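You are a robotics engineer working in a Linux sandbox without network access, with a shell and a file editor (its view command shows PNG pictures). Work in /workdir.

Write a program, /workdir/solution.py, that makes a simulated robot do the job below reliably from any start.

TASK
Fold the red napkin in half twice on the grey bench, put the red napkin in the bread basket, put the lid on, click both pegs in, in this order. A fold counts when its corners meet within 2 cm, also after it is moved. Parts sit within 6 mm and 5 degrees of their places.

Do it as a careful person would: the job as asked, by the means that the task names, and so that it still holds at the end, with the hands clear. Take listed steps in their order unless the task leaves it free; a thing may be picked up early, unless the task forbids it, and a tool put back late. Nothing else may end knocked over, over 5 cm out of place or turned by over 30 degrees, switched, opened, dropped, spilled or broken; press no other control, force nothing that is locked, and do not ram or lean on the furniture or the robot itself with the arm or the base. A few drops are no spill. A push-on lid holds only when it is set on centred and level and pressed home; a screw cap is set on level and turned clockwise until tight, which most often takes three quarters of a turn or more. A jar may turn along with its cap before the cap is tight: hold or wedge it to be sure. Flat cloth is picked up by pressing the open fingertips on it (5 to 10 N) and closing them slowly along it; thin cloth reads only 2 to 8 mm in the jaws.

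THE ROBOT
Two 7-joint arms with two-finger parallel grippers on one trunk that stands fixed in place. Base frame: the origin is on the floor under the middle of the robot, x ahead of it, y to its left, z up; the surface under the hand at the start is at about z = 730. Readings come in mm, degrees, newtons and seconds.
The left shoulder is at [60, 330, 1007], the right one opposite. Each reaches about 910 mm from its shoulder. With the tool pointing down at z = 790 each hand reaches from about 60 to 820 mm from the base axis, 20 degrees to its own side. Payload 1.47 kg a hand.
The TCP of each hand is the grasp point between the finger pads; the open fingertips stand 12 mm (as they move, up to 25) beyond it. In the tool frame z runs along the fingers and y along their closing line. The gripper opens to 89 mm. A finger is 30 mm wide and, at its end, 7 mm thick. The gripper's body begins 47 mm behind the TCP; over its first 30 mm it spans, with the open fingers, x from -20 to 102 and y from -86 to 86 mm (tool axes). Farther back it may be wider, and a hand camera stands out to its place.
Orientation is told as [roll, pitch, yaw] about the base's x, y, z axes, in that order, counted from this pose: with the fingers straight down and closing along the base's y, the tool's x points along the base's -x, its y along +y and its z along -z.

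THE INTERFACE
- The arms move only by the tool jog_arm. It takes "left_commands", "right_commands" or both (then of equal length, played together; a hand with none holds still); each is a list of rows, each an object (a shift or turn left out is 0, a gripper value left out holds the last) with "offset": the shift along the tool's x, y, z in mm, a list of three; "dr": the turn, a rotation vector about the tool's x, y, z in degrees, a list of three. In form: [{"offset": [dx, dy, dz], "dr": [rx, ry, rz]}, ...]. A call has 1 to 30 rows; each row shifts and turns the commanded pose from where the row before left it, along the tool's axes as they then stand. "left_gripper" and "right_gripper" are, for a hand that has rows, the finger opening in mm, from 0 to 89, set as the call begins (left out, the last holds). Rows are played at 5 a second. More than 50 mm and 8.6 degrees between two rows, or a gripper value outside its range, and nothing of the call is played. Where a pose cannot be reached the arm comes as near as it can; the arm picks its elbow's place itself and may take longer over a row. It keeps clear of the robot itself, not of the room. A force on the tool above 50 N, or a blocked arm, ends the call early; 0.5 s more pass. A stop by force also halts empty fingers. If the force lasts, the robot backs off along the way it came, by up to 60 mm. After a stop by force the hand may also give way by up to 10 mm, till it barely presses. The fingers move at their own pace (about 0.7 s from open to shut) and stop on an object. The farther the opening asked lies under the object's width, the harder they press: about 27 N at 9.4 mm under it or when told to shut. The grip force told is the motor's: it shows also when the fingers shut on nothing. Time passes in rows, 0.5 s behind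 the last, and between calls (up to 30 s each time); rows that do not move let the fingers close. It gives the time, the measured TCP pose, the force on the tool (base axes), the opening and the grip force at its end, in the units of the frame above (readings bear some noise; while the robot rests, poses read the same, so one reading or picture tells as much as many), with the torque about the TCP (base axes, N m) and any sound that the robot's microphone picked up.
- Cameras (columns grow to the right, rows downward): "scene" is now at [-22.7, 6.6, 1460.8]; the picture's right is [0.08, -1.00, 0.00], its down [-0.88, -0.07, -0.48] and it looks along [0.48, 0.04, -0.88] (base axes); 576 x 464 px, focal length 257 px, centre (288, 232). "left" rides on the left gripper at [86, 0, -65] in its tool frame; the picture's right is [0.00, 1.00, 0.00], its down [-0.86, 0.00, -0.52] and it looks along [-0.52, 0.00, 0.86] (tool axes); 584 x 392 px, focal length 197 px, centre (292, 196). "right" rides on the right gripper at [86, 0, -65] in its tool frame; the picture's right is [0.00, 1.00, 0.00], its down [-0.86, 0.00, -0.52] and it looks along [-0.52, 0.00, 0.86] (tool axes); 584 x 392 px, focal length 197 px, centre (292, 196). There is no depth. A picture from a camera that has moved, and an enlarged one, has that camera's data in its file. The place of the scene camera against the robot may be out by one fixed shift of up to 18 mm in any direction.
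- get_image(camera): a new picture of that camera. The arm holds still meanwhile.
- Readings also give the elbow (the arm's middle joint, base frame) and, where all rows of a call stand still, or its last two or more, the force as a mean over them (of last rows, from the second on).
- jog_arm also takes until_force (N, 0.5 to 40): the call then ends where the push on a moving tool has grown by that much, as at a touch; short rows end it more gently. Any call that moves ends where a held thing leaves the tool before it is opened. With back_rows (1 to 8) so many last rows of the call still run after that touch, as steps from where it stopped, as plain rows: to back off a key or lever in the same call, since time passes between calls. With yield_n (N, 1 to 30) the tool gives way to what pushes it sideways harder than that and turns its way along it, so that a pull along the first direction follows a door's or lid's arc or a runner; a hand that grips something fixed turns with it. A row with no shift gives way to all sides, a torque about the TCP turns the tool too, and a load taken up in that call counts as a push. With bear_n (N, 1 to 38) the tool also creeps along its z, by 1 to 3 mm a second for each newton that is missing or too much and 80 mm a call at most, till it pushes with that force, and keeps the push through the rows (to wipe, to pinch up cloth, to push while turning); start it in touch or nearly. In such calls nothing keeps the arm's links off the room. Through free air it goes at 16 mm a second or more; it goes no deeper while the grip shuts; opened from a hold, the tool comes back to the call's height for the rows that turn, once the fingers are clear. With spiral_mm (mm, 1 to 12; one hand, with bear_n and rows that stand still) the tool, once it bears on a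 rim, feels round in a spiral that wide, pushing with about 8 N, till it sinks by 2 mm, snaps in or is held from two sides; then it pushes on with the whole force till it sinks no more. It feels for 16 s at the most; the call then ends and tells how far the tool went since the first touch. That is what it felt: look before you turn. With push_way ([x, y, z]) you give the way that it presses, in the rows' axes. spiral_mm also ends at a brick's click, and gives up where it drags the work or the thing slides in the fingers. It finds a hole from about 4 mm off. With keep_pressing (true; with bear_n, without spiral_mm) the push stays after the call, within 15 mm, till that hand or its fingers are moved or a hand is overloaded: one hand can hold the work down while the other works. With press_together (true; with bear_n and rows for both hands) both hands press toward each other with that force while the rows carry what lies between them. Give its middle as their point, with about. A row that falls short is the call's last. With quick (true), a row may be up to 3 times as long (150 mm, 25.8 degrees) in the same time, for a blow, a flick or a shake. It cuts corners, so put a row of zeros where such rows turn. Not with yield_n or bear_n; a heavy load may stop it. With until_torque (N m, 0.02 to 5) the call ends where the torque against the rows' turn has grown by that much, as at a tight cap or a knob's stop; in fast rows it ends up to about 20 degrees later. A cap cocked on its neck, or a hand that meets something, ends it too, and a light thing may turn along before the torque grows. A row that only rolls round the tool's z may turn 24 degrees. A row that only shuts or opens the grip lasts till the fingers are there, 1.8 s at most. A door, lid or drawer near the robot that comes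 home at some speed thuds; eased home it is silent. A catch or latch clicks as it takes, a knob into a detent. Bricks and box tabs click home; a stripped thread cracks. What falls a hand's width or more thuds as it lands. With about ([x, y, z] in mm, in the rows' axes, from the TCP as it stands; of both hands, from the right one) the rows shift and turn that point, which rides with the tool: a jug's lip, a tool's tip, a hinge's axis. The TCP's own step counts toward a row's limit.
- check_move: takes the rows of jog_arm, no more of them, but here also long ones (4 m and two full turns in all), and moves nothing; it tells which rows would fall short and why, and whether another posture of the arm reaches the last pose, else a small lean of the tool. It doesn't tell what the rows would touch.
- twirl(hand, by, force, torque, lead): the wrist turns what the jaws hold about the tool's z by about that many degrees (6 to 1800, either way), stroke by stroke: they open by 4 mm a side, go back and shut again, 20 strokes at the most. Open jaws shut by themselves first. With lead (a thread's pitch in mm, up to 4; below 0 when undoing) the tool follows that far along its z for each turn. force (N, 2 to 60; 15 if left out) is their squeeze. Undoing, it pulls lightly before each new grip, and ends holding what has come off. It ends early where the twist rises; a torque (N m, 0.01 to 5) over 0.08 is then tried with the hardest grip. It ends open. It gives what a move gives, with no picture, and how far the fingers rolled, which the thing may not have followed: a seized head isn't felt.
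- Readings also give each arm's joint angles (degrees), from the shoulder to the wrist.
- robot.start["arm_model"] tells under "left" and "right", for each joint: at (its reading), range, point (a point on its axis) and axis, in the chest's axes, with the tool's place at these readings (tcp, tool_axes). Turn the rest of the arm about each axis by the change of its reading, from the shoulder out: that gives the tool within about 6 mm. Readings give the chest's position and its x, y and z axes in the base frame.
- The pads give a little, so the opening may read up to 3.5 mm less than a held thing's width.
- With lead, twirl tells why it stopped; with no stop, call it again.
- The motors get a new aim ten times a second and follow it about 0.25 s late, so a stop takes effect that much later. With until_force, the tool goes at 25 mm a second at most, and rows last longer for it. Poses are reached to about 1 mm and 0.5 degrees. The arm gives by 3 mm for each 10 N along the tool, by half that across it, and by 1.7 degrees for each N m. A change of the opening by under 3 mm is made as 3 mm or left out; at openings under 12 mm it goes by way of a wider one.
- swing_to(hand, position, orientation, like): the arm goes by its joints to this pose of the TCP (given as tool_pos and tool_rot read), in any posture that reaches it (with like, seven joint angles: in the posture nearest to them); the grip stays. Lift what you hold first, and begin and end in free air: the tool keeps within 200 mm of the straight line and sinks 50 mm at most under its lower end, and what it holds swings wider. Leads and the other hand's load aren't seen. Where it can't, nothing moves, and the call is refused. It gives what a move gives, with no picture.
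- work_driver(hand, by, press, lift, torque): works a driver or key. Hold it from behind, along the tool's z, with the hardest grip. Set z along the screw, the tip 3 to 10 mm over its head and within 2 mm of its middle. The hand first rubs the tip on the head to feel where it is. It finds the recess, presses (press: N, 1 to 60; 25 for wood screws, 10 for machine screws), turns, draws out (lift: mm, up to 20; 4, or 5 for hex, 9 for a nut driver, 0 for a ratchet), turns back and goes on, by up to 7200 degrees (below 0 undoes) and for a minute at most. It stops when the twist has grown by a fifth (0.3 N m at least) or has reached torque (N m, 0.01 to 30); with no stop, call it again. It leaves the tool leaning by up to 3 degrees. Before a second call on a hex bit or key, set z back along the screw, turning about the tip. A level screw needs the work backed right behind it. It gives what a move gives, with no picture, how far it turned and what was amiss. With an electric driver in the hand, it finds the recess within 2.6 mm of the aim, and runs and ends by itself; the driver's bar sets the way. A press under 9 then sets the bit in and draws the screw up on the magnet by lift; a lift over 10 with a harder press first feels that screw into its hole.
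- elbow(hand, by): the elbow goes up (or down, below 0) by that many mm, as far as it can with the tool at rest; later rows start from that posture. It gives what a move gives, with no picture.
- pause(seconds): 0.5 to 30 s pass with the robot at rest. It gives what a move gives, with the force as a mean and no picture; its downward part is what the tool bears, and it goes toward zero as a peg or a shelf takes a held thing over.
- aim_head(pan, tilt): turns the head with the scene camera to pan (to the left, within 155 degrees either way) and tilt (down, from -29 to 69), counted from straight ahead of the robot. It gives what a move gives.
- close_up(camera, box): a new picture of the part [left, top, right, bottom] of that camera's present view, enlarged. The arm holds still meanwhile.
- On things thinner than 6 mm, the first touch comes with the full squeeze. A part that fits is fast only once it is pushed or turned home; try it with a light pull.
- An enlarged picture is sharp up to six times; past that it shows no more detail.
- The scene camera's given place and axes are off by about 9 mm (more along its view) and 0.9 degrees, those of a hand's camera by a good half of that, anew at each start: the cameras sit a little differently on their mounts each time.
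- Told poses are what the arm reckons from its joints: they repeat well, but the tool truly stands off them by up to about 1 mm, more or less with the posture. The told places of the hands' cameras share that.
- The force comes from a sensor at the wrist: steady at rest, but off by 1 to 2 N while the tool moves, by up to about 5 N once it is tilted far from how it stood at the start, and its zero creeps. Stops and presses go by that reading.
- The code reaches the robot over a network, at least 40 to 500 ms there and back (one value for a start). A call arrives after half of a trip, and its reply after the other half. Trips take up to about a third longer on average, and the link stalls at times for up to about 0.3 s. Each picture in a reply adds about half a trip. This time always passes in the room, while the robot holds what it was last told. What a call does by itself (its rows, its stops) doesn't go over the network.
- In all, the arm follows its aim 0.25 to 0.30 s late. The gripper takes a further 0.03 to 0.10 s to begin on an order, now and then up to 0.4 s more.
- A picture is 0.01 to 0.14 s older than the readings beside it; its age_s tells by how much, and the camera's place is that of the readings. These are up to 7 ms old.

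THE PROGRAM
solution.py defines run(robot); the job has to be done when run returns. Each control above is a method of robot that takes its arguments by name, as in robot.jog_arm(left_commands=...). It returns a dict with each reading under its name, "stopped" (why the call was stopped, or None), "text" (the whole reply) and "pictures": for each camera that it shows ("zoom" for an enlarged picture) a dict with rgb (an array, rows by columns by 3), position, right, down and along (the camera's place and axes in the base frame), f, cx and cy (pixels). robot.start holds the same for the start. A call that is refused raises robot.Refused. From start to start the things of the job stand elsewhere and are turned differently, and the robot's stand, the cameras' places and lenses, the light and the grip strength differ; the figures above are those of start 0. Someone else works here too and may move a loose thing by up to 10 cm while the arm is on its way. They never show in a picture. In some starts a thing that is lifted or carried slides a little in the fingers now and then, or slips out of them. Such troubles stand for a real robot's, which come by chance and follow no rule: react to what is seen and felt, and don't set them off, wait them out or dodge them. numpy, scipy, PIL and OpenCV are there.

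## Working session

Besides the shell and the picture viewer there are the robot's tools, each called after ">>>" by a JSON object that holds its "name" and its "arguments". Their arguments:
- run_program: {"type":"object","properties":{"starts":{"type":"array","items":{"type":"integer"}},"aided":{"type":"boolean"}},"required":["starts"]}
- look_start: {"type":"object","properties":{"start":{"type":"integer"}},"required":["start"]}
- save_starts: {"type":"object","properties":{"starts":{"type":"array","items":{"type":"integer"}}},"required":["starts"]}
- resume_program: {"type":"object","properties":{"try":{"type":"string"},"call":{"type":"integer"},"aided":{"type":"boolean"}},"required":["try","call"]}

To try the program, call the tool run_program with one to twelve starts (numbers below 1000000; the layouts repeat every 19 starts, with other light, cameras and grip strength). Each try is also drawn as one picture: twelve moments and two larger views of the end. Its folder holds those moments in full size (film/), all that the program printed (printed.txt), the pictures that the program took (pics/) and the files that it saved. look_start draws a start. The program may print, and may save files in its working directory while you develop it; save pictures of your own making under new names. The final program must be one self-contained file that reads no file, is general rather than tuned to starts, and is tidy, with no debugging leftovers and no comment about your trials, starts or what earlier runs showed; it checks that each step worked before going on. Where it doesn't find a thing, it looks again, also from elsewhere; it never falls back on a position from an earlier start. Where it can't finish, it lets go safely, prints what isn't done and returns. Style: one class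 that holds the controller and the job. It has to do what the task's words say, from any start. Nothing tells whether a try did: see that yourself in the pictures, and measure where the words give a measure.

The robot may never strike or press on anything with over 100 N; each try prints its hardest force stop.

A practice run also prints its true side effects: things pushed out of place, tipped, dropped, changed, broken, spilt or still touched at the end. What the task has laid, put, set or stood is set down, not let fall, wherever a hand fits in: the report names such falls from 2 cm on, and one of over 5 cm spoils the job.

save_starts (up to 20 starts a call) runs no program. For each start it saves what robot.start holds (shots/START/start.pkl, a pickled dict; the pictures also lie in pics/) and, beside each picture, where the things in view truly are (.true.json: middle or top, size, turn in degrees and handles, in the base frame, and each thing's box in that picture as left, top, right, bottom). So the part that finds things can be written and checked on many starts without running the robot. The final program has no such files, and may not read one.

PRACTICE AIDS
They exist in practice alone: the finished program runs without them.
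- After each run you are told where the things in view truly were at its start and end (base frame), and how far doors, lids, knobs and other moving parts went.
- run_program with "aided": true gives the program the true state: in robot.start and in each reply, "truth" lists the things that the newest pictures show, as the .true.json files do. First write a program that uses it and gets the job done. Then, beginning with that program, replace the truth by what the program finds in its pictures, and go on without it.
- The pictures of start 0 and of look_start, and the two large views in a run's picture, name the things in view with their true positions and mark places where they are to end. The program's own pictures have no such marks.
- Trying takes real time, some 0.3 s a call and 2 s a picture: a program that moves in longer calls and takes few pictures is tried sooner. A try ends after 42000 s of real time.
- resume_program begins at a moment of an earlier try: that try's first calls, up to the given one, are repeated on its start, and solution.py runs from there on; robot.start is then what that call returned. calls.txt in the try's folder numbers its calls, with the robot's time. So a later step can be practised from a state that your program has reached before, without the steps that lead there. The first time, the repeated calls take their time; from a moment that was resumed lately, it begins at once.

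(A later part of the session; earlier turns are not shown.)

View /workdir/view/m.png

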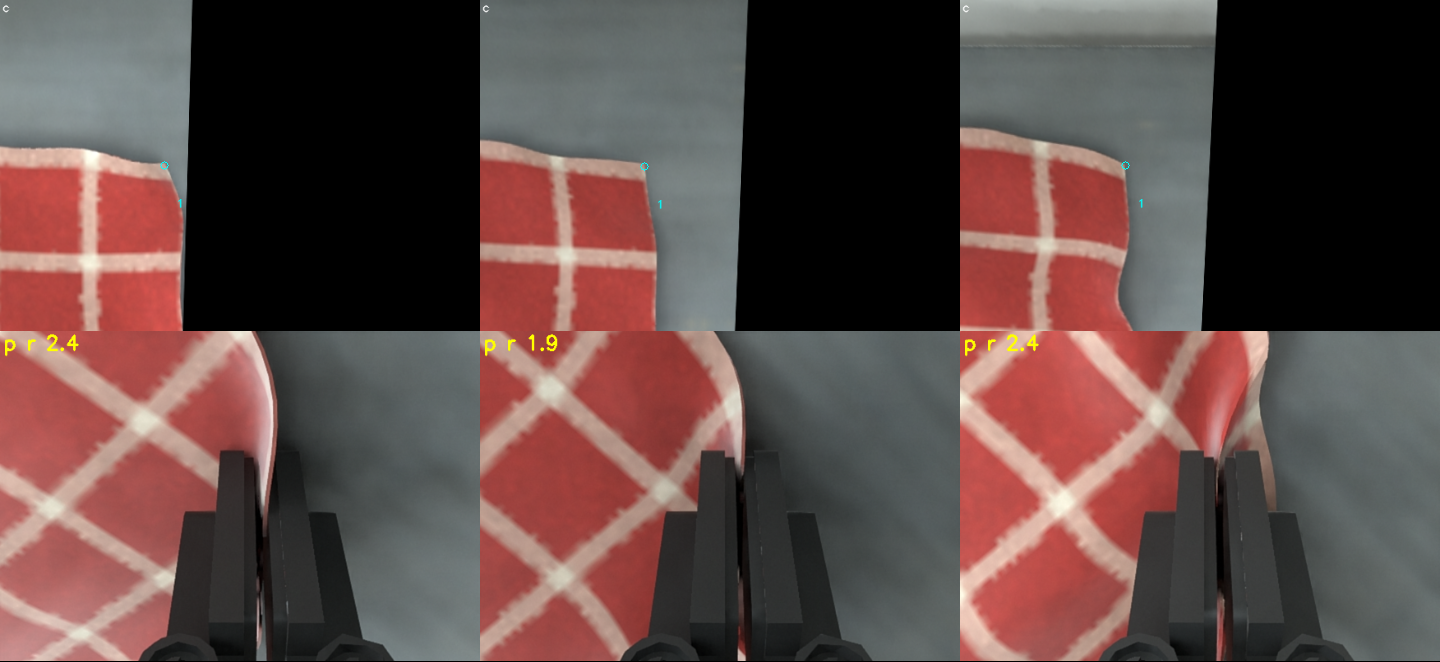

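```bash
cd /workdir; ls; wc -l src/*.py; cat build.sh; cat src/a_geometry.py src/a_hand.py
```

```text
build.sh
dev
lay.py
lg.sh
mont.py
pics
res.sh
runs
shots
show.sh
sl.sh
solution.py
src
src_v1
src_v2
src_v3
start0
view
  219 src/a_geometry.py
   79 src/a_hand.py
  135 src/b_things.py
  174 src/c_cloth.py
  328 src/d_control.py
  262 src/e_rigid.py
  317 src/f_cloth.py
  116 src/g_job.py
 1630 total
#!/bin/sh
cd /workdir; cat src/*.py dev/debug.py "$@" > solution.py; python3 -c "import ast;ast.parse(open('solution.py').read())"
"""Fold the napkin twice, lay it in the bread basket, put the lid on and click both pegs in."""
from types import SimpleNamespace

import cv2
import numpy as np
from scipy import ndimage, spatial
from scipy.optimize import least_squares
from scipy.spatial.transform import Rotation

# The robot (mm). Hand poses are those of the tip of the closed fingers.
HANDS = ('left', 'right')
SIDE = {'left': 1, 'right': -1}
SHOULDER = {'left': np.array([60., 330, 1007]), 'right': np.array([60., -330, 1007])}
TIP = 25.
ARM_REACH, ARM_SPAN, WRIST_BACK, WRIST_ASIDE = 634., 405., 272., 76.
TOOL_DOWN = np.diag([-1., 1, -1])
CAMERA_PLACE = np.array([86.4, 0, -89.7])
CAMERA_AXES = np.array([[0, -.8562, -.5166], [1, 0, 0], [0, -.5166, .8562]])
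CAMERA_TILT = 31.1
PAD_HALF, PAD_SHORT = 15., 13.
BEND = .45
FREE_ROWS = 0.15
UP = np.array([0., 0, 1])

# The bench and the things on it (mm).
BENCH_Z, BENCH_DEPTH, BENCH_HALF = 730., 600., 640.
SILL_OUT, SILL_LOW = 32., 905.
HOLE_OUT, BASKET_HOLE, LID_HOLE, BASKET_INNER = 145., 4.5, 6.7, 110.
BLOCK_TOP, TAB_TOP, KNOB_MIDDLE, RACK_TOP = 34., 5., 44., 25.
PEG_RADIUS, PEG_LENGTH, PEG_TOP = 10.5, 46., 66.5
KNOB_GRIP, PIN_GRIP, HEAD_GRIP = 34., 19., 14.
NAPKIN, CHECK, STRIPE = 340., 34., 6.
FIRST_FOLD, RIDGE = 60., 47.


# ---------------------------------------------------------------- geometry

def vec(*parts):
    return np.array(parts, float)


def norm(v):
    return float(np.linalg.norm(v))


def unit(v):
    return np.asarray(v, float) / max(norm(v), 1e-9)


def at(p, height=0.):
    """The point that lies so high over the bench at p."""
    return vec(p[0], p[1], BENCH_Z + height)


def heading(degrees):
    return vec(np.cos(np.radians(degrees)), np.sin(np.radians(degrees)), 0)


def bearing(v):
    return float(np.degrees(np.arctan2(v[1], v[0])))


def across(v):
    return vec(-v[1], v[0], 0)


def wrap(degrees, period=360.):
    return (degrees + period / 2) % period - period / 2


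def spin(degrees):
    """The matrix of a rotation vector given in degrees."""
    return Rotation.from_rotvec(np.radians(degrees)).as_matrix()


def tool_axes(yaw, lean=(0, 0, 0)):
    """Tool axes for a yaw and a lean; the lean is the way, in degrees, that the fingers point."""
    return spin(-across(lean)) @ spin(UP * yaw) @ TOOL_DOWN


def yaw_and_lean(axes):
    z = axes[:, 2]
    lean = unit(vec(z[0], z[1], 0)) * np.degrees(np.arccos(np.clip(-z[2], -1, 1)))
    return bearing(-(spin(across(lean)) @ axes)[:, 0]), lean


def tip_rise(opening):
    """How far the fingertips draw back as the jaws open."""
    return 55 * (1 - np.sqrt(1 - (max(opening / 2 - 8.5, 0) / 55) ** 2))


# ---------------------------------------------------------------- pictures

def make_view(picture, mount=None):
    """A picture with its camera, corrected by the mount error (shift and turn, camera axes)."""
    axes = np.column_stack([picture[k] for k in ('right', 'down', 'along')]).astype(float)
    place = np.array(picture['position'], float)
    if mount is not None:
        place, axes = place + axes @ mount[:3], axes @ spin(mount[3:])
    return SimpleNamespace(rgb=np.asarray(picture['rgb']), place=place, axes=axes, f=picture['f'],
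                           centre=vec(picture['cx'], picture['cy']))


def project(view, points):
    d = (np.asarray(points, float) - view.place) @ view.axes
    return view.centre + view.f * d[..., :2] / np.maximum(d[..., 2:], 1e-6)


def lift_to(view, point, height):
    """Where the sight line through a point meets the level so high over the bench."""
    ray = np.asarray(point, float) - view.place
    return view.place + ray * (BENCH_Z + height - view.place[2]) / ray[..., 2:]


def meeting_point(views, points):
    """Where the sight lines of some views, each through its point, come nearest to each other."""
    rays = [unit(point - view.place) for view, point in zip(views, points)]
    planes = [np.eye(3) - np.outer(ray, ray) for ray in rays]
    return np.linalg.solve(sum(planes), sum(plane @ view.place for plane, view in zip(planes, views)))


def make_grid(centre, half, step):
    """A map of the bench: rows run along x, columns along y."""
    half = np.broadcast_to(half, 2)
    x, y = (centre[k] + np.arange(-half[k], half[k] + step / 2, step) for k in (0, 1))
    return SimpleNamespace(origin=vec(x[0], y[0]), step=step, shape=(len(x), len(y)),
                           xy=np.stack(np.meshgrid(x, y, indexing='ij'), -1))


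def cells(grid, points):
    """Row and column of points on a map."""
    return (np.asarray(points, float)[..., :2] - grid.origin) / grid.step


def sample(grid, image, points, order=1):
    return ndimage.map_coordinates(image, np.moveaxis(cells(grid, points), -1, 0), order=order, mode='nearest')


def top_view(view, grid, height=0.):
    """The picture laid on a level, and the part of that map that it shows clear of the fingers."""
    z = np.broadcast_to(BENCH_Z + np.asarray(height, float), grid.shape)
    uv = project(view, np.dstack([grid.xy, z]))
    rows, columns = view.rgb.shape[:2]
    seen = ((uv[..., 0] > 1) & (uv[..., 0] < columns - 1) & (uv[..., 1] > 1)
            & (uv[..., 1] < min(rows - 1, view.centre[1] + FREE_ROWS * view.f)))
    uv = np.clip(uv - .5, -9, 9999).astype(np.float32)
    return cv2.remap(view.rgb, uv[..., 0], uv[..., 1], cv2.INTER_LINEAR).astype(np.float32), seen


def disc(radius):
    size = 2 * max(int(round(radius)), 1) + 1
    return cv2.getStructuringElement(cv2.MORPH_ELLIPSE, (size, size))


def morph(mask, operation, radius):
    return cv2.morphologyEx(mask.astype(np.uint8), operation, disc(radius)) > 0


def blobs(mask):
    """The connected parts of a mask, largest first."""
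    labels, count = ndimage.label(mask)
    sizes = np.bincount(labels.ravel())[1:]
    return [labels == k + 1 for k in np.argsort(-sizes)[:min(count, 25)]]


def pad_edges(opening):
    """The far edge and the end of each finger pad, with a point on the pad (camera axes)."""
    edges = []
    for y in (-opening / 2, opening / 2):
        middle = (0, y, -PAD_SHORT - 20)
        edges.append([(-PAD_HALF, y, -PAD_SHORT - 5), (-PAD_HALF, y, -PAD_SHORT - 36), middle])
        edges.append([(4 - PAD_HALF, y, -PAD_SHORT), (PAD_HALF - 4, y, -PAD_SHORT), middle])
    return (np.array(edges) - CAMERA_PLACE) @ CAMERA_AXES


def trace_edge(grey, start, end, inside):
    """Points of the straight outline of a dark pad that runs near the line from start to end."""
    normal = across(unit(end - start))[:2]
    normal *= -np.sign(normal @ (inside - start))
    along, offsets = np.linspace(0, 1, 41), np.arange(-60, 60.1, .5)
    points = start + along[:, None, None] * (end - start) + offsets[None, :, None] * normal
    profile = ndimage.map_coordinates(grey, [points[..., 1] - .5, points[..., 0] - .5], order=1, mode='nearest')
    slope = np.gradient(profile, axis=1)
    plain = np.roll(ndimage.maximum_filter1d(abs(slope), 24, axis=1), 22, axis=1) < 1.5
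    votes = np.clip(slope / (profile + 12), 0, .03) * plain
    best, track = -1, None
    for slant in range(-20, 21):
        shifts = np.round((along - .5) * slant).astype(int)
        score = ndimage.gaussian_filter(np.mean([np.roll(v, -s) for v, s in zip(votes, shifts)], 0), 1.)[16:-16]
        if score.max() > best:
            best, track = score.max(), 16 + score.argmax() + shifts
    found = []
    for row, guess in enumerate(track):
        k = guess - 4 + slope[row, guess - 4:guess + 5].argmax()
        before, peak, after = slope[row, k - 1:k + 2]
        if peak > max(.5, before, after):
            found.append(points[row, k] + normal * .25 * (before - after) / (before - 2 * peak + after))
    return np.reshape(found, (-1, 2))


def fit_mount(view, opening):
    """The error of a hand camera's mount from the open fingers in its picture, and the fit's miss in pixels."""
    def pixels(points, mount):
        d = (points - mount[:3]) @ spin(mount[3:])
        return view.centre + view.f * d[..., :2] / d[..., 2:]

    def misses(mount):
        lines = pixels(edges, mount)
        parts = [(found - a) @ across(unit(b - a))[:2] for (a, b, _), found in zip(lines, traced)]
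        return np.concatenate(parts + [mount[:3] * .07, mount[3:] * .7])

    edges = pad_edges(opening)
    grey = ndimage.gaussian_filter(view.rgb.mean(2), 1.)
    mount = np.zeros(6)
    for _ in range(3):
        traced = [trace_edge(grey, *line) for line in pixels(edges, mount)]
        traced = [found if len(found) >= 20 else found[:0] for found in traced]
        mount = least_squares(misses, mount, loss='soft_l1', f_scale=.3).x
    return mount, float(np.percentile(abs(misses(mount)[:-6]), 70)) if all(map(len, traced)) else np.inf


# ---------------------------------------------------------------- the hand's shape and reach

def make_pose(tip, yaw, lean=(0, 0, 0)):
    return SimpleNamespace(tip=vec(*tip), yaw=float(yaw), lean=vec(*lean), axes=tool_axes(yaw, lean))


def shifted(pose, shift):
    return make_pose(pose.tip + shift, pose.yaw, pose.lean)


def between(a, b, share):
    return make_pose(a.tip + share * (b.tip - a.tip), a.yaw + share * (b.yaw - a.yaw), a.lean + share * (b.lean - a.lean))


def outward(hand, point):
    return unit(at(point) - at(SHOULDER[hand]))


def hand_for(point):
    return 'left' if point[1] > -70 else 'right'


def wrist_yaw(hand, point, yaw):
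    """The same yaw, counted the way that the wrist can roll to it, and its distance from mid range."""
    middle = bearing(outward(hand, point)) + 180
    return middle + wrap(yaw - middle), abs(wrap(yaw - middle))


def overreach(hand, pose):
    """How far beyond the arm's reach a pose lies (below 0: within)."""
    z, arm = pose.axes[:, 2], pose.tip - SHOULDER[hand]
    return norm(arm - WRIST_BACK * z - WRIST_ASIDE * unit(arm - z * (arm @ z))) - ARM_REACH


def cramp(hand, pose):
    """By how much a pose lies too near to the shoulder (below 0: not)."""
    return -overreach(hand, pose) - ARM_SPAN


def lean_apart(gap):
    """By how many degrees two hands lean away from each other when their tips are so near."""
    return float(np.clip(.25 * (185 - gap), 0, 20))


def fingertips(pose, opening):
    """The corners of both fingertips."""
    corners = [(x, side * y, -tip_rise(opening)) for x in (-PAD_HALF, PAD_HALF) for side in (-1, 1)
               for y in (opening / 2, opening / 2 + 7)]
    return pose.tip + np.array(corners) @ pose.axes.T


def skimming(pose, opening, gap):
    """The pose raised till its lowest fingertip is so far over the level of its tip."""
    return shifted(pose, UP * (gap + pose.tip[2] - fingertips(pose, opening)[:, 2].min()))


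def hull(pose, opening):
    """Points on the outside of a hand; the first eight are the fingertips."""
    links = [(x, side * (52 + .39 * opening) * share, z) for x in (-12, 12) for side in (-1, 1)
             for z, share in ((-45, .66), (-70, 1))]
    palm = [(x, y, z) for x in (-24, 34) for y in (-50, 50) for z in range(-72, -180, -25)]
    camera = [(x, y, z) for x, z in ((85, -88), (111, -110), (98, -126)) for y in (-16, 16)]
    box = [(-56, y, z) for y in (-19, 19) for z in (-105, -126, -147)]
    wrist = [(*((56 if z == -190 else 40) * heading(a)[:2]), z) for a in range(0, 360, 45) for z in range(-190, -330, -22)]
    return np.vstack([fingertips(pose, opening), pose.tip + np.array(links + palm + camera + box + wrist) @ pose.axes.T])


def box_distance(points, centre, yaw, half, rounding=0.):
    """The distance of points from a box that lies on the bench (below 0: inside)."""
    d = (np.asarray(points, float)[..., :2] - centre[:2]) @ np.column_stack([heading(yaw), heading(yaw + 90)])[:2]
    q = abs(d) - vec(*half) + rounding
    return np.linalg.norm(np.maximum(q, 0), axis=-1) + np.minimum(q.max(-1), 0) - rounding


def weave_distance(points, thing):
    return np.minimum(box_distance(points, thing.centre, thing.yaw, (thing.half, thing.half), 35),
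                      box_distance(points, thing.centre, thing.yaw, (HOLE_OUT + 14, 17)))
```

```bash
cd /workdir; cat src/c_cloth.py
```

```text
# ---------------------------------------------------------------- reading the napkin

def map_napkin(view, grid, height=2.):
    """The napkin as a picture shows it, or None: mask, outline (anticlockwise), and redness (1: a red check)."""
    image, seen = top_view(view, grid, height)
    look = colours(image, seen)
    peg = morph(morph(look.peg, cv2.MORPH_OPEN, 6 / grid.step), cv2.MORPH_DILATE, 3 / grid.step)
    red = morph(morph(look.napkin & ~peg, cv2.MORPH_CLOSE, 6 / grid.step), cv2.MORPH_OPEN, 3 / grid.step)
    parts = blobs(red)
    if not parts or parts[0].sum() * grid.step ** 2 < 60 ** 2:
        return None
    redness = look.redness / np.percentile(look.redness[parts[0]], 80)
    mask = parts[0] | (morph(parts[0], cv2.MORPH_DILATE, 6 / grid.step) & (redness > .17) & ~peg)
    mask = ndimage.binary_fill_holes(morph(mask, cv2.MORPH_CLOSE, 5 / grid.step))
    border = max(cv2.findContours(mask.astype(np.uint8), cv2.RETR_EXTERNAL, cv2.CHAIN_APPROX_NONE)[0], key=len)
    line = ndimage.gaussian_filter1d(grid.origin + border[:, 0, ::-1] * grid.step, 2, axis=0, mode='wrap')
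    line = line if cv2.contourArea(line.astype(np.float32), True) > 0 else line[::-1]
    way = np.r_[0, np.cumsum(np.linalg.norm(np.diff(line, axis=0), axis=1))]
    outline = np.column_stack([np.interp(np.arange(0, way[-1]), way, line[:, k]) for k in (0, 1)])
    return SimpleNamespace(grid=grid, mask=mask, redness=redness, outline=outline, area=mask.sum() * grid.step ** 2,
                           image=image, centre=at(grid.xy[mask].mean(0)), whole=seen[morph(mask, cv2.MORPH_DILATE, 3)].all()
                           and not (mask[[0, -1]].any() or mask[:, [0, -1]].any()))


def bends(outline, span):
    """By how many degrees an outline turns at each point, judged over span to either side (above 0: outward)."""
    before, after = outline - np.roll(outline, span, 0), np.roll(outline, -span, 0) - outline
    return wrap(np.degrees(np.arctan2(after[:, 1], after[:, 0]) - np.arctan2(before[:, 1], before[:, 0])))


def match_check(napkin, origin, way, side, offsets, turns, pattern):
    """Where a piece of the check pattern fits best near origin, its u along way and its v to that side.

    Gives the fit (1 at best), the origin and the way.
    """
    uv, wanted = pattern
    ways = np.array([heading(bearing(way) + turn)[:2] for turn in turns])
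    frames = np.stack([ways, side * ways[:, ::-1] * (-1, 1)], 1)
    shifts = np.array([(u, v) for u in offsets[0] for v in offsets[1]])
    values = sample(napkin.grid, napkin.redness, origin[:2] + (shifts[:, None] + uv) @ frames[:, None])
    values -= values.mean(-1, keepdims=True)
    fit = values @ unit(wanted - wanted.mean()) / (np.linalg.norm(values, axis=-1) + 1e-6)
    turn, shift = np.unravel_index(fit.argmax(), fit.shape)
    return float(fit.max()), at(origin[:2] + shifts[shift] @ frames[turn]), vec(*ways[turn], 0)


def check_pattern(u_range, v_range, corner):
    """Points around the first red check at the napkin's edge or corner, with their redness."""
    u, v = np.meshgrid(np.arange(*u_range, 1.), np.arange(*v_range, 1.), indexing='ij')
    redness = np.where((u % CHECK >= CHECK - STRIPE) | (v % CHECK >= CHECK - STRIPE), .3, 1.)
    redness[(v < 0) | (corner & (u < 0))] = .12
    redness = ndimage.gaussian_filter(redness, 1.5, mode='nearest')
    return np.column_stack([u[::2, ::2].ravel(), v[::2, ::2].ravel()]) + .5, redness[::2, ::2].ravel()


def cream_sign(napkin, origin, way, inward):
    """Above 0 if a cream stripe runs along the edge outside the red check at origin."""
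    line = origin + np.arange(5, 25, 2.)[:, None] * way
    band, bench, stripe = (vec(*(np.median(sample(napkin.grid, napkin.image[..., channel], line + depth * inward))
                                 for channel in range(3))) for depth in (-4, -12, 31))
    return float((band - bench) @ (stripe - bench) / max(norm(stripe - bench) ** 2, 1) - .42)


def find_corners(napkin):
    """The napkin's own corners that lie flat on the bare bench, best first.

    Each has its tip, the ways of its two edges and whether these are cream.
    """
    outline, pattern = napkin.outline, check_pattern((-5, 46), (-5, 46), True)
    bend = bends(outline, 24)
    corners = []
    for k in np.flatnonzero((bend == ndimage.maximum_filter1d(bend, 41, mode='wrap')) & (bend > 55) & (bend < 125)):
        tip = outline[k]
        middle = unit(outline[(k + 24) % len(outline)] - tip) + unit(outline[k - 24] - tip)
        fit, origin, way = match_check(napkin, tip, heading(bearing(middle) - 45), 1, [np.arange(-6, 8, 1.5)] * 2,
                                       range(-15, 16, 3), pattern)
        ways = [way, across(way)]
        creaminess = [cream_sign(napkin, origin, ways[j], ways[1 - j]) for j in (0, 1)]
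        cream = [sign > 0 for sign in creaminess]
        tip = origin - STRIPE * (cream[0] * ways[1] + cream[1] * ways[0])
        corners.append(SimpleNamespace(fit=fit, tip=tip, origin=origin, ways=ways, cream=cream, creaminess=creaminess))
    return sorted(corners, key=lambda corner: -corner.fit)


def follow_edge(napkin, corner, j):
    """The checks along one edge of a corner, as far as that edge lies open.

    Each has a point on the edge, the ways along and inward, and how flat the napkin lies there (1 at best).
    """
    side, rim, inner = 1 - 2 * j, check_pattern((-14, 42), (-10, 22), False), check_pattern((-10, 38), (6, 66), False)
    origin, way, checks = corner.origin, corner.ways[j], []
    for _ in range(9):
        fit, origin, way = match_check(napkin, origin + CHECK * way, way, side, (np.arange(-9, 3.1, 1.5), np.arange(-9, 9.1, 1.5)),
                                       range(-30, 31, 5), rim)
        inward = side * across(way)
        if fit < .6 or sample(napkin.grid, napkin.mask.astype(float), [origin + 14 * way - 12 * inward])[0] > .5:
            break
        flat = match_check(napkin, origin, way, side, [np.arange(-3, 3.1, 1.5)] * 2, range(-12, 13, 3), inner)[0]
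        checks.append(SimpleNamespace(point=origin + 14 * way - STRIPE * corner.cream[j] * inward, way=way, inward=inward, flat=flat))
    return checks


def make_hold(place, way, inward=None, corner=False):
    """A place to lift by, the way from it along the held edge to the other hand, and, on a true edge, the way inward."""
    return SimpleNamespace(place=at(place), way=unit(at(way) - at((0, 0))), inward=inward, corner=corner)


def find_holds(napkin):
    """Pairs of places to lift the napkin by, each with its merit.

    Best are the corners of a whole edge, then a corner and a far point of its edge, then any two ends of the heap.
    """
    def by_corner(corner, j):
        return make_hold(corner.tip, corner.ways[j], corner.ways[1 - j], True)

    corners = [corner for corner in find_corners(napkin) if corner.fit > .76]
    pairs = []
    for corner in corners:
        corner.edges = [follow_edge(napkin, corner, j) for j in (0, 1)]
        for j, checks in enumerate(corner.edges):
            for count, check in enumerate(checks, 1):
                merit = 12 + 7 * count - 2 * sum(other.flat < .45 for other in checks[:count]) + 110 * (min(check.flat, .65) - .5)
                far = make_hold(check.point, -check.way, check.inward)
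                pairs.append((merit + 40 * (corner.fit - .8), [by_corner(corner, j), far]))
    for k, a in enumerate(corners):
        for b in corners[:k]:
            ends = [[(norm(one.edges[j][-1].point - other.tip) if len(one.edges[j]) > 7 else 99,
                      -one.ways[j] @ (other.tip - one.tip), j) for j in (0, 1)] for one, other in ((a, b), (b, a))]
            joined, length = min(min(ends[0])[0], min(ends[1])[0]) < 45, norm(a.tip - b.tip)
            if length < NAPKIN + 12 and (joined or (sum(a.cream) + sum(b.cream)) % 2):
                i, j = (min(end, key=lambda edge: (edge[0] > 45, edge[1]))[2] for end in ends)
                whole = joined and max(len(a.edges[i]), len(b.edges[j])) == 9 and length > NAPKIN - 20
                pairs.append((20 + 15 * joined + 60 * whole + 20 * (a.fit + b.fit), [by_corner(a, i), by_corner(b, j)]))
    outline = napkin.outline
    bend = bends(outline, 30)
    ends = [outline[k] + 24 * across(unit(outline[(k + 30) % len(outline)] - outline[k - 30]))[:2]
            for k in np.flatnonzero((bend == ndimage.maximum_filter1d(bend, 51, mode='wrap')) & (bend > 15))]
    for k, a in enumerate(ends):
        pairs += [(min(norm(a - b), 300) / 12, [make_hold(a, b - a), make_hold(b, a - b)]) for b in ends[:k]]
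    return [(merit, holds) for merit, holds in pairs if norm(holds[0].place - holds[1].place) > 105 + 20 * sum(hold.corner for hold in holds)]


def bounding_box(napkin, about):
    """The smallest rectangle around the napkin: its middle, the way of the side nearest to about, and the sizes along and across."""
    middle, sizes, turn = cv2.minAreaRect(napkin.outline.astype(np.float32))
    way = heading(about + wrap(turn - about, 90))
    return at(middle), way, sizes if abs(way @ heading(turn)) > .5 else sizes[::-1]


def find_middle_line(napkin):
    """If the napkin lies spread out: the middles of its left and right edges, as holds."""
    centre, ahead, _ = bounding_box(napkin, 0)
    left = across(ahead)
    corners = {(np.sign((corner.tip - centre) @ ahead), np.sign((corner.tip - centre) @ left)): corner
               for corner in find_corners(napkin)[::-1] if corner.fit > .74}
    if len(corners) < 4 or napkin.area < .965 * NAPKIN ** 2 or any(
            abs(norm(a.tip - b.tip) - NAPKIN / 2 * norm(vec(*p) - q)) > 13 for p, a in corners.items() for q, b in corners.items()):
        return None
    along = {key: int(abs(corner.ways[1] @ ahead) > .7) for key, corner in corners.items()}
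    cream_end = np.sign(sum(key[0] * corner.creaminess[1 - along[key]] for key, corner in corners.items()))
    pattern, middles = check_pattern((-48, 42), (-6, 46), False), {hand: [] for hand in HANDS}
    for key, corner in corners.items():
        j, checks = along[key], follow_edge(napkin, corner, along[key])
        if len(checks) >= 5:
            _, origin, way = match_check(napkin, checks[4].point - 14 * checks[4].way, checks[4].way, 1 - 2 * j,
                                         (np.arange(-3, 3.1, .5), np.arange(-2, 9.)), range(-4, 5), pattern)
            middle = origin - STRIPE * ((key[0] == cream_end) * way + corner.cream[j] * (1 - 2 * j) * across(way))
            middles[HANDS[int(key[1] < 0)]].append(middle)
    if any(not found or norm(found[0] - found[-1]) > 7 for found in middles.values()):
        return None
    middles = {hand: np.mean(found, 0) for hand, found in middles.items()}
    return {hand: make_hold(middles[hand], SIDE[hand] * (middles['right'] - middles['left'])) for hand in HANDS}
```

```bash
cd /workdir; cat src/d_control.py
```

```text
class Job:
    """The controller and the job. A step that goes wrong raises RuntimeError and is tried again."""

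    def __init__(self, robot):
        self.robot = robot
        self.state = dict(robot.start)
        self.mount = {}
        self.wall = None
        self.lid = self.basket = self.rack = None
        self.pegs = []
        self.heap = self.lane = np.zeros((0, 2))
        self.zone = self.way = None
        self.seats = []
        self.folds = self.passes = self.snaps = self.mishaps = 0
        self.fresh = self.stowed = self.peg_ready = False
        self.lost = True
        self.taken = {}
        self.chance = np.random.default_rng(0)

    # ------------------------------------------------------------ moving

    def pose(self, hand):
        axes = Rotation.from_euler('xyz', self.state[hand + '_tool_rot'], degrees=True).as_matrix() @ TOOL_DOWN
        tip = vec(*self.state[hand + '_tool_pos']) + TIP * axes[:, 2]
        yaw, lean = yaw_and_lean(axes)
        rolled = bearing(outward(hand, tip)) + 180 + SIDE[hand] * self.state[hand + '_joint angles'][6]
        return make_pose(tip, rolled + wrap(yaw - rolled), lean)

    def opening(self, hand):
        return self.state[hand + '_opening']

    def holding(self, hand):
        return self.opening(hand) > 1 and self.state[hand + '_finger_force'] > 10

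    def force(self, hand):
        return vec(*self.state[hand + '_ft_force'])

    def wall_overlap(self, pose, opening):
        """How far a hand would stand in the safety margin of the wall and its sill (below 0: clear)."""
        if self.wall is None:
            return 0.
        points = hull(pose, opening)
        limit = np.clip(.35 * (SILL_LOW - points[:, 2]) - SILL_OUT - 10, -SILL_OUT - 10, -5)
        return float(np.max(points[:, 0] - self.wall - limit))

    def aim(self, hand, tip, yaw, opening=0, uneven=40.):
        """A pose at tip that leans as little as reach and wall allow, and at most by uneven toward one finger."""
        pose, closing = make_pose(tip, wrist_yaw(hand, tip, yaw)[0]), heading(yaw + 90)
        for _ in range(60):
            if overreach(hand, pose) > 0:
                lean = pose.lean + outward(hand, tip)
            elif self.wall_overlap(pose, opening) > 0:
                lean = pose.lean + vec(1, 0, 0)
            elif cramp(hand, pose) > 0 and norm(pose.lean) < 20:
                lean = pose.lean - outward(hand, tip)
            else:
                break
            lean -= closing * (lean @ closing - np.clip(lean @ closing, -uneven, uneven))
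            pose = make_pose(tip, pose.yaw, lean * min(1, 40 / max(norm(lean), 1)))
        return pose

    def strain(self, hand, pose, opening, but=()):
        """What speaks against a pose: 0 if it is upright, in easy reach and clear of everything."""
        points = hull(pose, opening)
        low = points[points[:, 2] < BENCH_Z + 62]
        room = self.clearance(low, but).min() if len(low) else 99
        roll = wrist_yaw(hand, pose.tip, pose.yaw)[1]
        beyond = max(overreach(hand, pose), self.wall_overlap(pose, opening), BENCH_Z + 6 - points[8:, 2].min())
        return (.5 * norm(pose.lean) + 6 * max(0, 6 - room) + max(0, roll - 150) + .5 * max(0, cramp(hand, pose) - 20)
                + 100 * (roll > 170) + 100 * (beyond > 3))

    def hover(self, hand, pose, height, opening):
        """A pose over the given one, drawn toward the robot as far as reach and wall ask."""
        pose = shifted(pose, UP * height)
        while overreach(hand, pose) > 0:
            pose = shifted(pose, -3 * outward(hand, pose.tip))
        return shifted(pose, vec(-max(0, self.wall_overlap(pose, opening)), 0, 0))

    def jog(self, rows, grip=None, limit=False, **options):
        """Play rows for one or both hands. Gives the reason of a stop; one by overload counts as a fault, unless limit."""
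        arguments = {hand + '_commands': hand_rows for hand, hand_rows in rows.items()}
        for hand in rows if grip is not None else ():
            arguments[hand + '_gripper'] = float(grip[hand] if isinstance(grip, dict) else grip)
            if arguments[hand + '_gripper'] > self.opening(hand):
                self.taken.pop(hand, None)
        self.state.update(self.robot.jog_arm(**arguments, **options))
        stopped = self.state['stopped'] or ''
        self.snaps += any(line.startswith('heard') and 'snap' in line for line in self.state['text'].splitlines())
        if not limit and ('blocked' in stopped or 'passed its limit' in stopped):
            raise RuntimeError(stopped)
        return stopped

    def hold(self, hands, rows=1, grip=None, **options):
        """Stand still, while the fingers move or the hands bear down."""
        return self.jog({hand: [{'offset': [0, 0, 0]}] * rows for hand in hands}, grip, **options)

    def track(self, start, end, count, opening):
        """So many steps from pose to pose, which give way to the wall."""
        poses = [between(start, end, k / count) for k in range(count + 1)]
        overlaps = [self.wall_overlap(pose, opening) for pose in poses]
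        return [shifted(pose, vec(min(0, max(0, overlaps[0], overlaps[-1]) - overlap), 0, 0)) for pose, overlap in zip(poses, overlaps)]

    def move(self, ways, step=45., grip=None, settle=0, **options):
        """Take one or both hands through their poses together. Gives the reason of a stop, if any."""
        ways = {hand: [self.pose(hand)] + (way if isinstance(way, list) else [way]) for hand, way in ways.items()}
        rows = {hand: [] for hand in ways}
        for leg in range(len(next(iter(ways.values()))) - 1):
            ends = {hand: way[leg:leg + 2] for hand, way in ways.items()}
            count = 1 + int(max(max(norm(b.tip - a.tip) / step, np.hypot(b.yaw - a.yaw, norm(b.lean - a.lean)) / 8)
                                for a, b in ends.values()))
            while True:
                tracks = {hand: self.track(a, b, count, self.opening(hand)) for hand, (a, b) in ends.items()}
                if all(norm(q.tip - p.tip) < 45.5 for poses in tracks.values() for p, q in zip(poses, poses[1:])):
                    break
                count += 1
            for hand, poses in tracks.items():
                for p, q in zip(poses, poses[1:]):
                    shift = q.tip - p.tip - TIP * (q.axes[:, 2] - p.axes[:, 2])
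                    turn = Rotation.from_matrix(p.axes.T @ q.axes).as_rotvec()
                    rows[hand].append({'offset': (p.axes.T @ shift).tolist(), 'dr': np.degrees(turn).tolist()})
        rows = {hand: hand_rows + [{'offset': [0, 0, 0]}] * settle for hand, hand_rows in rows.items()}
        for first in range(0, len(next(iter(rows.values()))), 30):
            stopped = self.jog({hand: hand_rows[first:first + 30] for hand, hand_rows in rows.items()}, grip, **options)
            if stopped:
                return stopped
        return ''

    def go(self, ways, step=45., grip=None, settle=0, within=8.):
        """Move, and make sure that the hands arrive."""
        goals = {hand: way[-1] if isinstance(way, list) else way for hand, way in ways.items()}
        for _ in range(3):
            stopped = self.move(ways, step, grip, settle)
            if not stopped and all(norm(self.pose(hand).tip - goal.tip) < within for hand, goal in goals.items()):
                return
            ways = self.remaining(ways) if stopped else goals
        raise RuntimeError('a hand does not get to its place')

    def remaining(self, ways):
        """What is left of the ways after a stop."""
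        hand, way = next(iter(ways.items()))
        if not isinstance(way, list):
            return ways
        tip = self.pose(hand).tip
        detours = [norm(tip - a.tip) + norm(b.tip - tip) - norm(b.tip - a.tip) for a, b in zip(way, way[1:])]
        passed = next((k + 1 for k, detour in enumerate(detours) if detour < 2), 0)
        return {hand: way[passed:] for hand, way in ways.items()}

    def route(self, hand, goal, opening, height=110.):
        """The way up from the bench, across, and down to a pose."""
        start = self.pose(hand)
        return [self.hover(hand, pose, max(0, BENCH_Z + height - pose.tip[2]), opening) for pose in (start, goal)] + [goal]

    def travel(self, goals, grip=None, height=110., settle=0):
        """Bring hands to their poses over the things on the bench."""
        widest = {hand: max(self.opening(hand), (grip[hand] if isinstance(grip, dict) else grip) or 0) for hand in goals}
        self.go({hand: self.route(hand, goal, widest[hand], height) for hand, goal in goals.items()}, grip=grip, settle=settle)

    def rest_pose(self, hand):
        return make_pose((400, SIDE[hand] * 440, 1010), 180 + SIDE[hand] * 90)

    def rest(self, *hands):
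        """Bring hands out of the way, each to its own side."""
        goals = {hand: self.rest_pose(hand) for hand in hands}
        goals = {hand: goal for hand, goal in goals.items() if norm(self.pose(hand).tip - goal.tip) > 20}
        if goals:
            self.travel(goals)

    def make_room(self, hand, point):
        """Send the other hand away if it stands near where this one is to work."""
        other = HANDS[hand == 'left']
        if SIDE[hand] * (min(point[1], self.pose(hand).tip[1], key=lambda y: SIDE[hand] * y) - self.pose(other).tip[1]) < 330:
            self.rest(other)

    def straighten(self, hand):
        """Give an arm its plain elbow-up posture, high over the bench."""
        now = self.pose(hand)
        place = vec(380, SIDE[hand] * 330, 1080)
        self.go({hand: [make_pose((min(now.tip[0], 450), now.tip[1], max(now.tip[2], 1000)), now.yaw, now.lean),
                        make_pose(place, now.yaw)]}, within=40.)
        self.state.update(self.robot.swing_to(hand=hand, position=(place + UP * TIP).tolist(),
                                              orientation=[0, 0, 180 + SIDE[hand] * 20], like=[5, -10, 0, 120, 0, 70, 0]))

    def ease_arms(self):
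        """Straighten an arm whose joints have wandered far from the plain posture."""
        for hand in HANDS:
            joints = self.state[hand + '_joint angles']
            if max(abs(joints[k]) for k in (0, 2, 4)) > 70 or joints[5] < 0:
                self.make_room(hand, vec(380, SIDE[hand] * 330, 0))
                self.straighten(hand)

    # ------------------------------------------------------------ looking

    def picture(self, hand, centre=None, half=None):
        """A picture by a hand's camera; with centre and half, enlarged to that part of the bench."""
        if centre is None:
            return make_view(self.robot.get_image(camera=hand)['pictures'][hand], self.mount[hand])
        pose, lens = self.pose(hand), self.lens[hand]
        camera = SimpleNamespace(place=pose.tip + pose.axes @ CAMERA_PLACE, axes=pose.axes @ CAMERA_AXES, f=lens.f, centre=lens.centre)
        uv = project(camera, [centre + half * heading(a) for a in range(0, 360, 30)])
        size = vec(*lens.rgb.shape[1::-1])
        low, high = np.clip(uv.min(0), 0, size), np.clip(uv.max(0), 0, size)
        span = size * np.clip(((high - low) / size).max(), 1 / 6, 1)
        low = np.clip((low + high - span) / 2, 0, size - span)
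        reply = self.robot.close_up(camera=hand, box=[int(round(v)) for v in (*low, *(low + span))])
        return make_view(reply['pictures']['zoom'], self.mount[hand])

    def viewpoint(self, hand, centre, distance, yaw=None, pitch=13.):
        """A pose that has the camera so far over centre, or as near to that as is safe."""
        yaw = 180 + SIDE[hand] * 90 if yaw is None else yaw
        for back in range(0, 200, 8):
            lean = vec(.15 * min(back, 110), 0, 0) - heading(yaw) * pitch
            tip = centre + vec(-back, 0, distance) - tool_axes(yaw, lean) @ CAMERA_PLACE
            pose = make_pose(tip, wrist_yaw(hand, tip, yaw)[0], lean)
            if max(overreach(hand, pose), self.wall_overlap(pose, 89)) <= 0:
                break
        return self.hover(hand, pose, 0, 89)

    def look(self, hand, centre, half, distance, yaw=None, pitch=13., grip=None):
        goal = self.viewpoint(hand, centre, distance, yaw, pitch)
        self.make_room(hand, goal.tip)
        self.travel({hand: goal}, grip, settle=2)
        return self.picture(hand, centre, half)

    def calibrate(self):
        """Find how each hand camera truly sits, from the open fingers in its picture."""
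        self.lens = {hand: make_view(self.robot.get_image(camera=hand)['pictures'][hand]) for hand in HANDS}
        if min(self.opening(hand) for hand in HANDS) < 88:
            self.hold(HANDS, 4, grip=89)
        for hand in HANDS:
            (u, v), f, fits = self.lens[hand].centre, self.lens[hand].f, []
            for _ in range(5):
                box = [int(u - .68 * f), int(v - .08 * f), int(u + .68 * f), int(v + .83 * f)]
                fits.append(fit_mount(make_view(self.robot.close_up(camera=hand, box=box)['pictures']['zoom']), self.opening(hand)))
                if fits[-1][1] < .3:
                    break
                self.go({hand: shifted(self.pose(hand), vec(-25, SIDE[hand] * 40, 10))}, settle=2)
            mount, miss = min(fits, key=lambda fit: fit[1])
            self.mount[hand] = mount if miss < .5 else np.zeros(6)

    def bench_grid(self, step=2.):
        return make_grid((self.wall - BENCH_DEPTH / 2, 0), (BENCH_DEPTH / 2 - 4, BENCH_HALF + 120), step)

    def survey(self, shift):
        """Map the bench from high above: wall, lid, basket, rack, pegs and napkin."""
        high = lambda hand, y: make_pose((440 + shift, y + shift, 1130), 180 + SIDE[hand] * 90)
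        self.travel({'left': high('left', 540), 'right': high('right', -480)}, settle=2)
        views = [self.picture(hand) for hand in HANDS]
        self.travel({'left': high('left', 130)}, settle=2)
        views.append(self.picture('left'))
        self.wall = self.wall or find_wall(views)
        if self.wall is None:
            raise RuntimeError('the far edge of the bench is not seen')
        grid = self.bench_grid()
        self.note_weaves(views, grid)
        racks = [(view, rack) for view in views for rack in find_racks(view, grid, (self.lid, self.basket))]
        if racks and not self.rack:
            self.rack = min(racks, key=lambda pair: norm(at(pair[0].place) - pair[1].centre))[1]
        self.pegs = []
        for view in views:
            self.note_pegs(view, grid, forget=False)
        self.heap = max((find_napkin(view, grid) for view in views), key=len)

    def note_weaves(self, views, grid):
        """Enter the lid and the basket in the map. A basket that no longer shows by itself is under the lid."""
        sightings = [(view, weave) for view in views for weave in find_weave(view, grid)]
        sightings.sort(key=lambda pair: (not pair[1].whole, norm(at(pair[0].place) - pair[1].centre)))
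        found = {}
        for view, weave in sightings:
            if all(norm(weave.centre - other.centre) > 150 for other in found.values()):
                weave.knob = find_knob(view, weave.centre, 150)
                found.setdefault('basket' if weave.knob is None else 'lid', weave)
        if 'lid' not in found or not ('basket' in found or self.stowed):
            raise RuntimeError('the lid or the basket is not seen')
        level = TAB_TOP if 'basket' in found else BLOCK_TOP + TAB_TOP
        self.lid = SimpleNamespace(**vars(found['lid']), half=129., level=level, hole=LID_HOLE, holes=[])
        if 'basket' in found:
            self.basket = SimpleNamespace(**vars(found['basket']), half=123., level=BLOCK_TOP, hole=BASKET_HOLE, holes=[])
            self.locate('right', self.basket)
            self.locate(hand_for(self.lid.centre), self.lid)

    def note_pegs(self, view, grid, forget=True):
        """Enter the pegs that a picture shows in the map, and strike out those that it shows to be gone."""
        found = [peg for peg in find_pegs(view, grid) if self.wall - BENCH_DEPTH < peg.centre[0] < self.wall
                 and all(norm(lift_to(view, peg.centre, PEG_TOP - 6) - at(hole, PEG_TOP - 6)) > 20 for hole in self.seats)]
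        if forget:
            shown = ndimage.binary_erosion(top_view(view, grid)[1], iterations=int(12 / grid.step)).astype(float)
            self.pegs = [peg for peg in self.pegs if not sample(grid, shown, [peg.centre], 0)[0]]
        for peg in found:
            twins = [other for other in self.pegs if norm(other.centre - peg.centre) < 18]
            if peg.whole or not twins:
                self.pegs = [other for other in self.pegs if all(other is not twin for twin in twins)] + [peg]
        return found

    def locate(self, hand, thing):
        """Measure the lid or the basket by its two holes. Gives whether they are seen."""
        for shift in ((0, 0, 0), (30, 0, 0), (-30, 30, 0)):
            view = self.look(hand, at(thing.centre + shift, thing.level), 195, 390)
            pair = find_hole_pair(view, thing.centre, thing.level, thing.hole)
            if pair:
                vars(thing).update(vars(pair))
                return True
            weaves = find_weave(self.picture(hand), make_grid(thing.centre, 300, 2.))
            if weaves:
                thing.centre = min((weave.centre for weave in weaves), key=lambda centre: norm(centre - thing.centre))
        return False

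    def clearance(self, points, but=()):
        """The distance of points from the things on the bench."""
        distances = [weave_distance(points, thing) for thing in (self.lid, self.basket) if all(thing is not b for b in but)]
        distances += [box_distance(points, peg.centre, bearing(peg.way), (PEG_LENGTH / 2, PEG_RADIUS), 5)
                      for peg in self.pegs if all(peg is not b for b in but)]
        if self.rack:
            distances.append(box_distance(points, self.rack.centre, self.rack.yaw, (46, 17)))
        return np.min(distances, 0)

    def free_spot(self, hands, room, cost, but=(), edge=None, back=110.):
        """The cheapest place within easy reach that has so much room around it, or None."""
        xy = self.bench_grid(5.).xy.reshape(-1, 2)
        fits = (self.clearance(xy, but) > room) & (xy[:, 0] > self.wall - BENCH_DEPTH + (edge or room))
        fits &= (xy[:, 0] < self.wall - back) & (abs(xy[:, 1]) < BENCH_HALF - (edge or room) * .6)
        for hand in hands:
            fits &= abs(np.linalg.norm(xy - SHOULDER[hand][:2], axis=1) - 450) < 225
        for taken in (self.heap, self.lane):
            if len(taken):
                fits[fits] = spatial.cKDTree(taken).query(xy[fits])[0] > room
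        return at(xy[fits][np.argmin(cost(xy[fits]))]) if fits.any() else None
```

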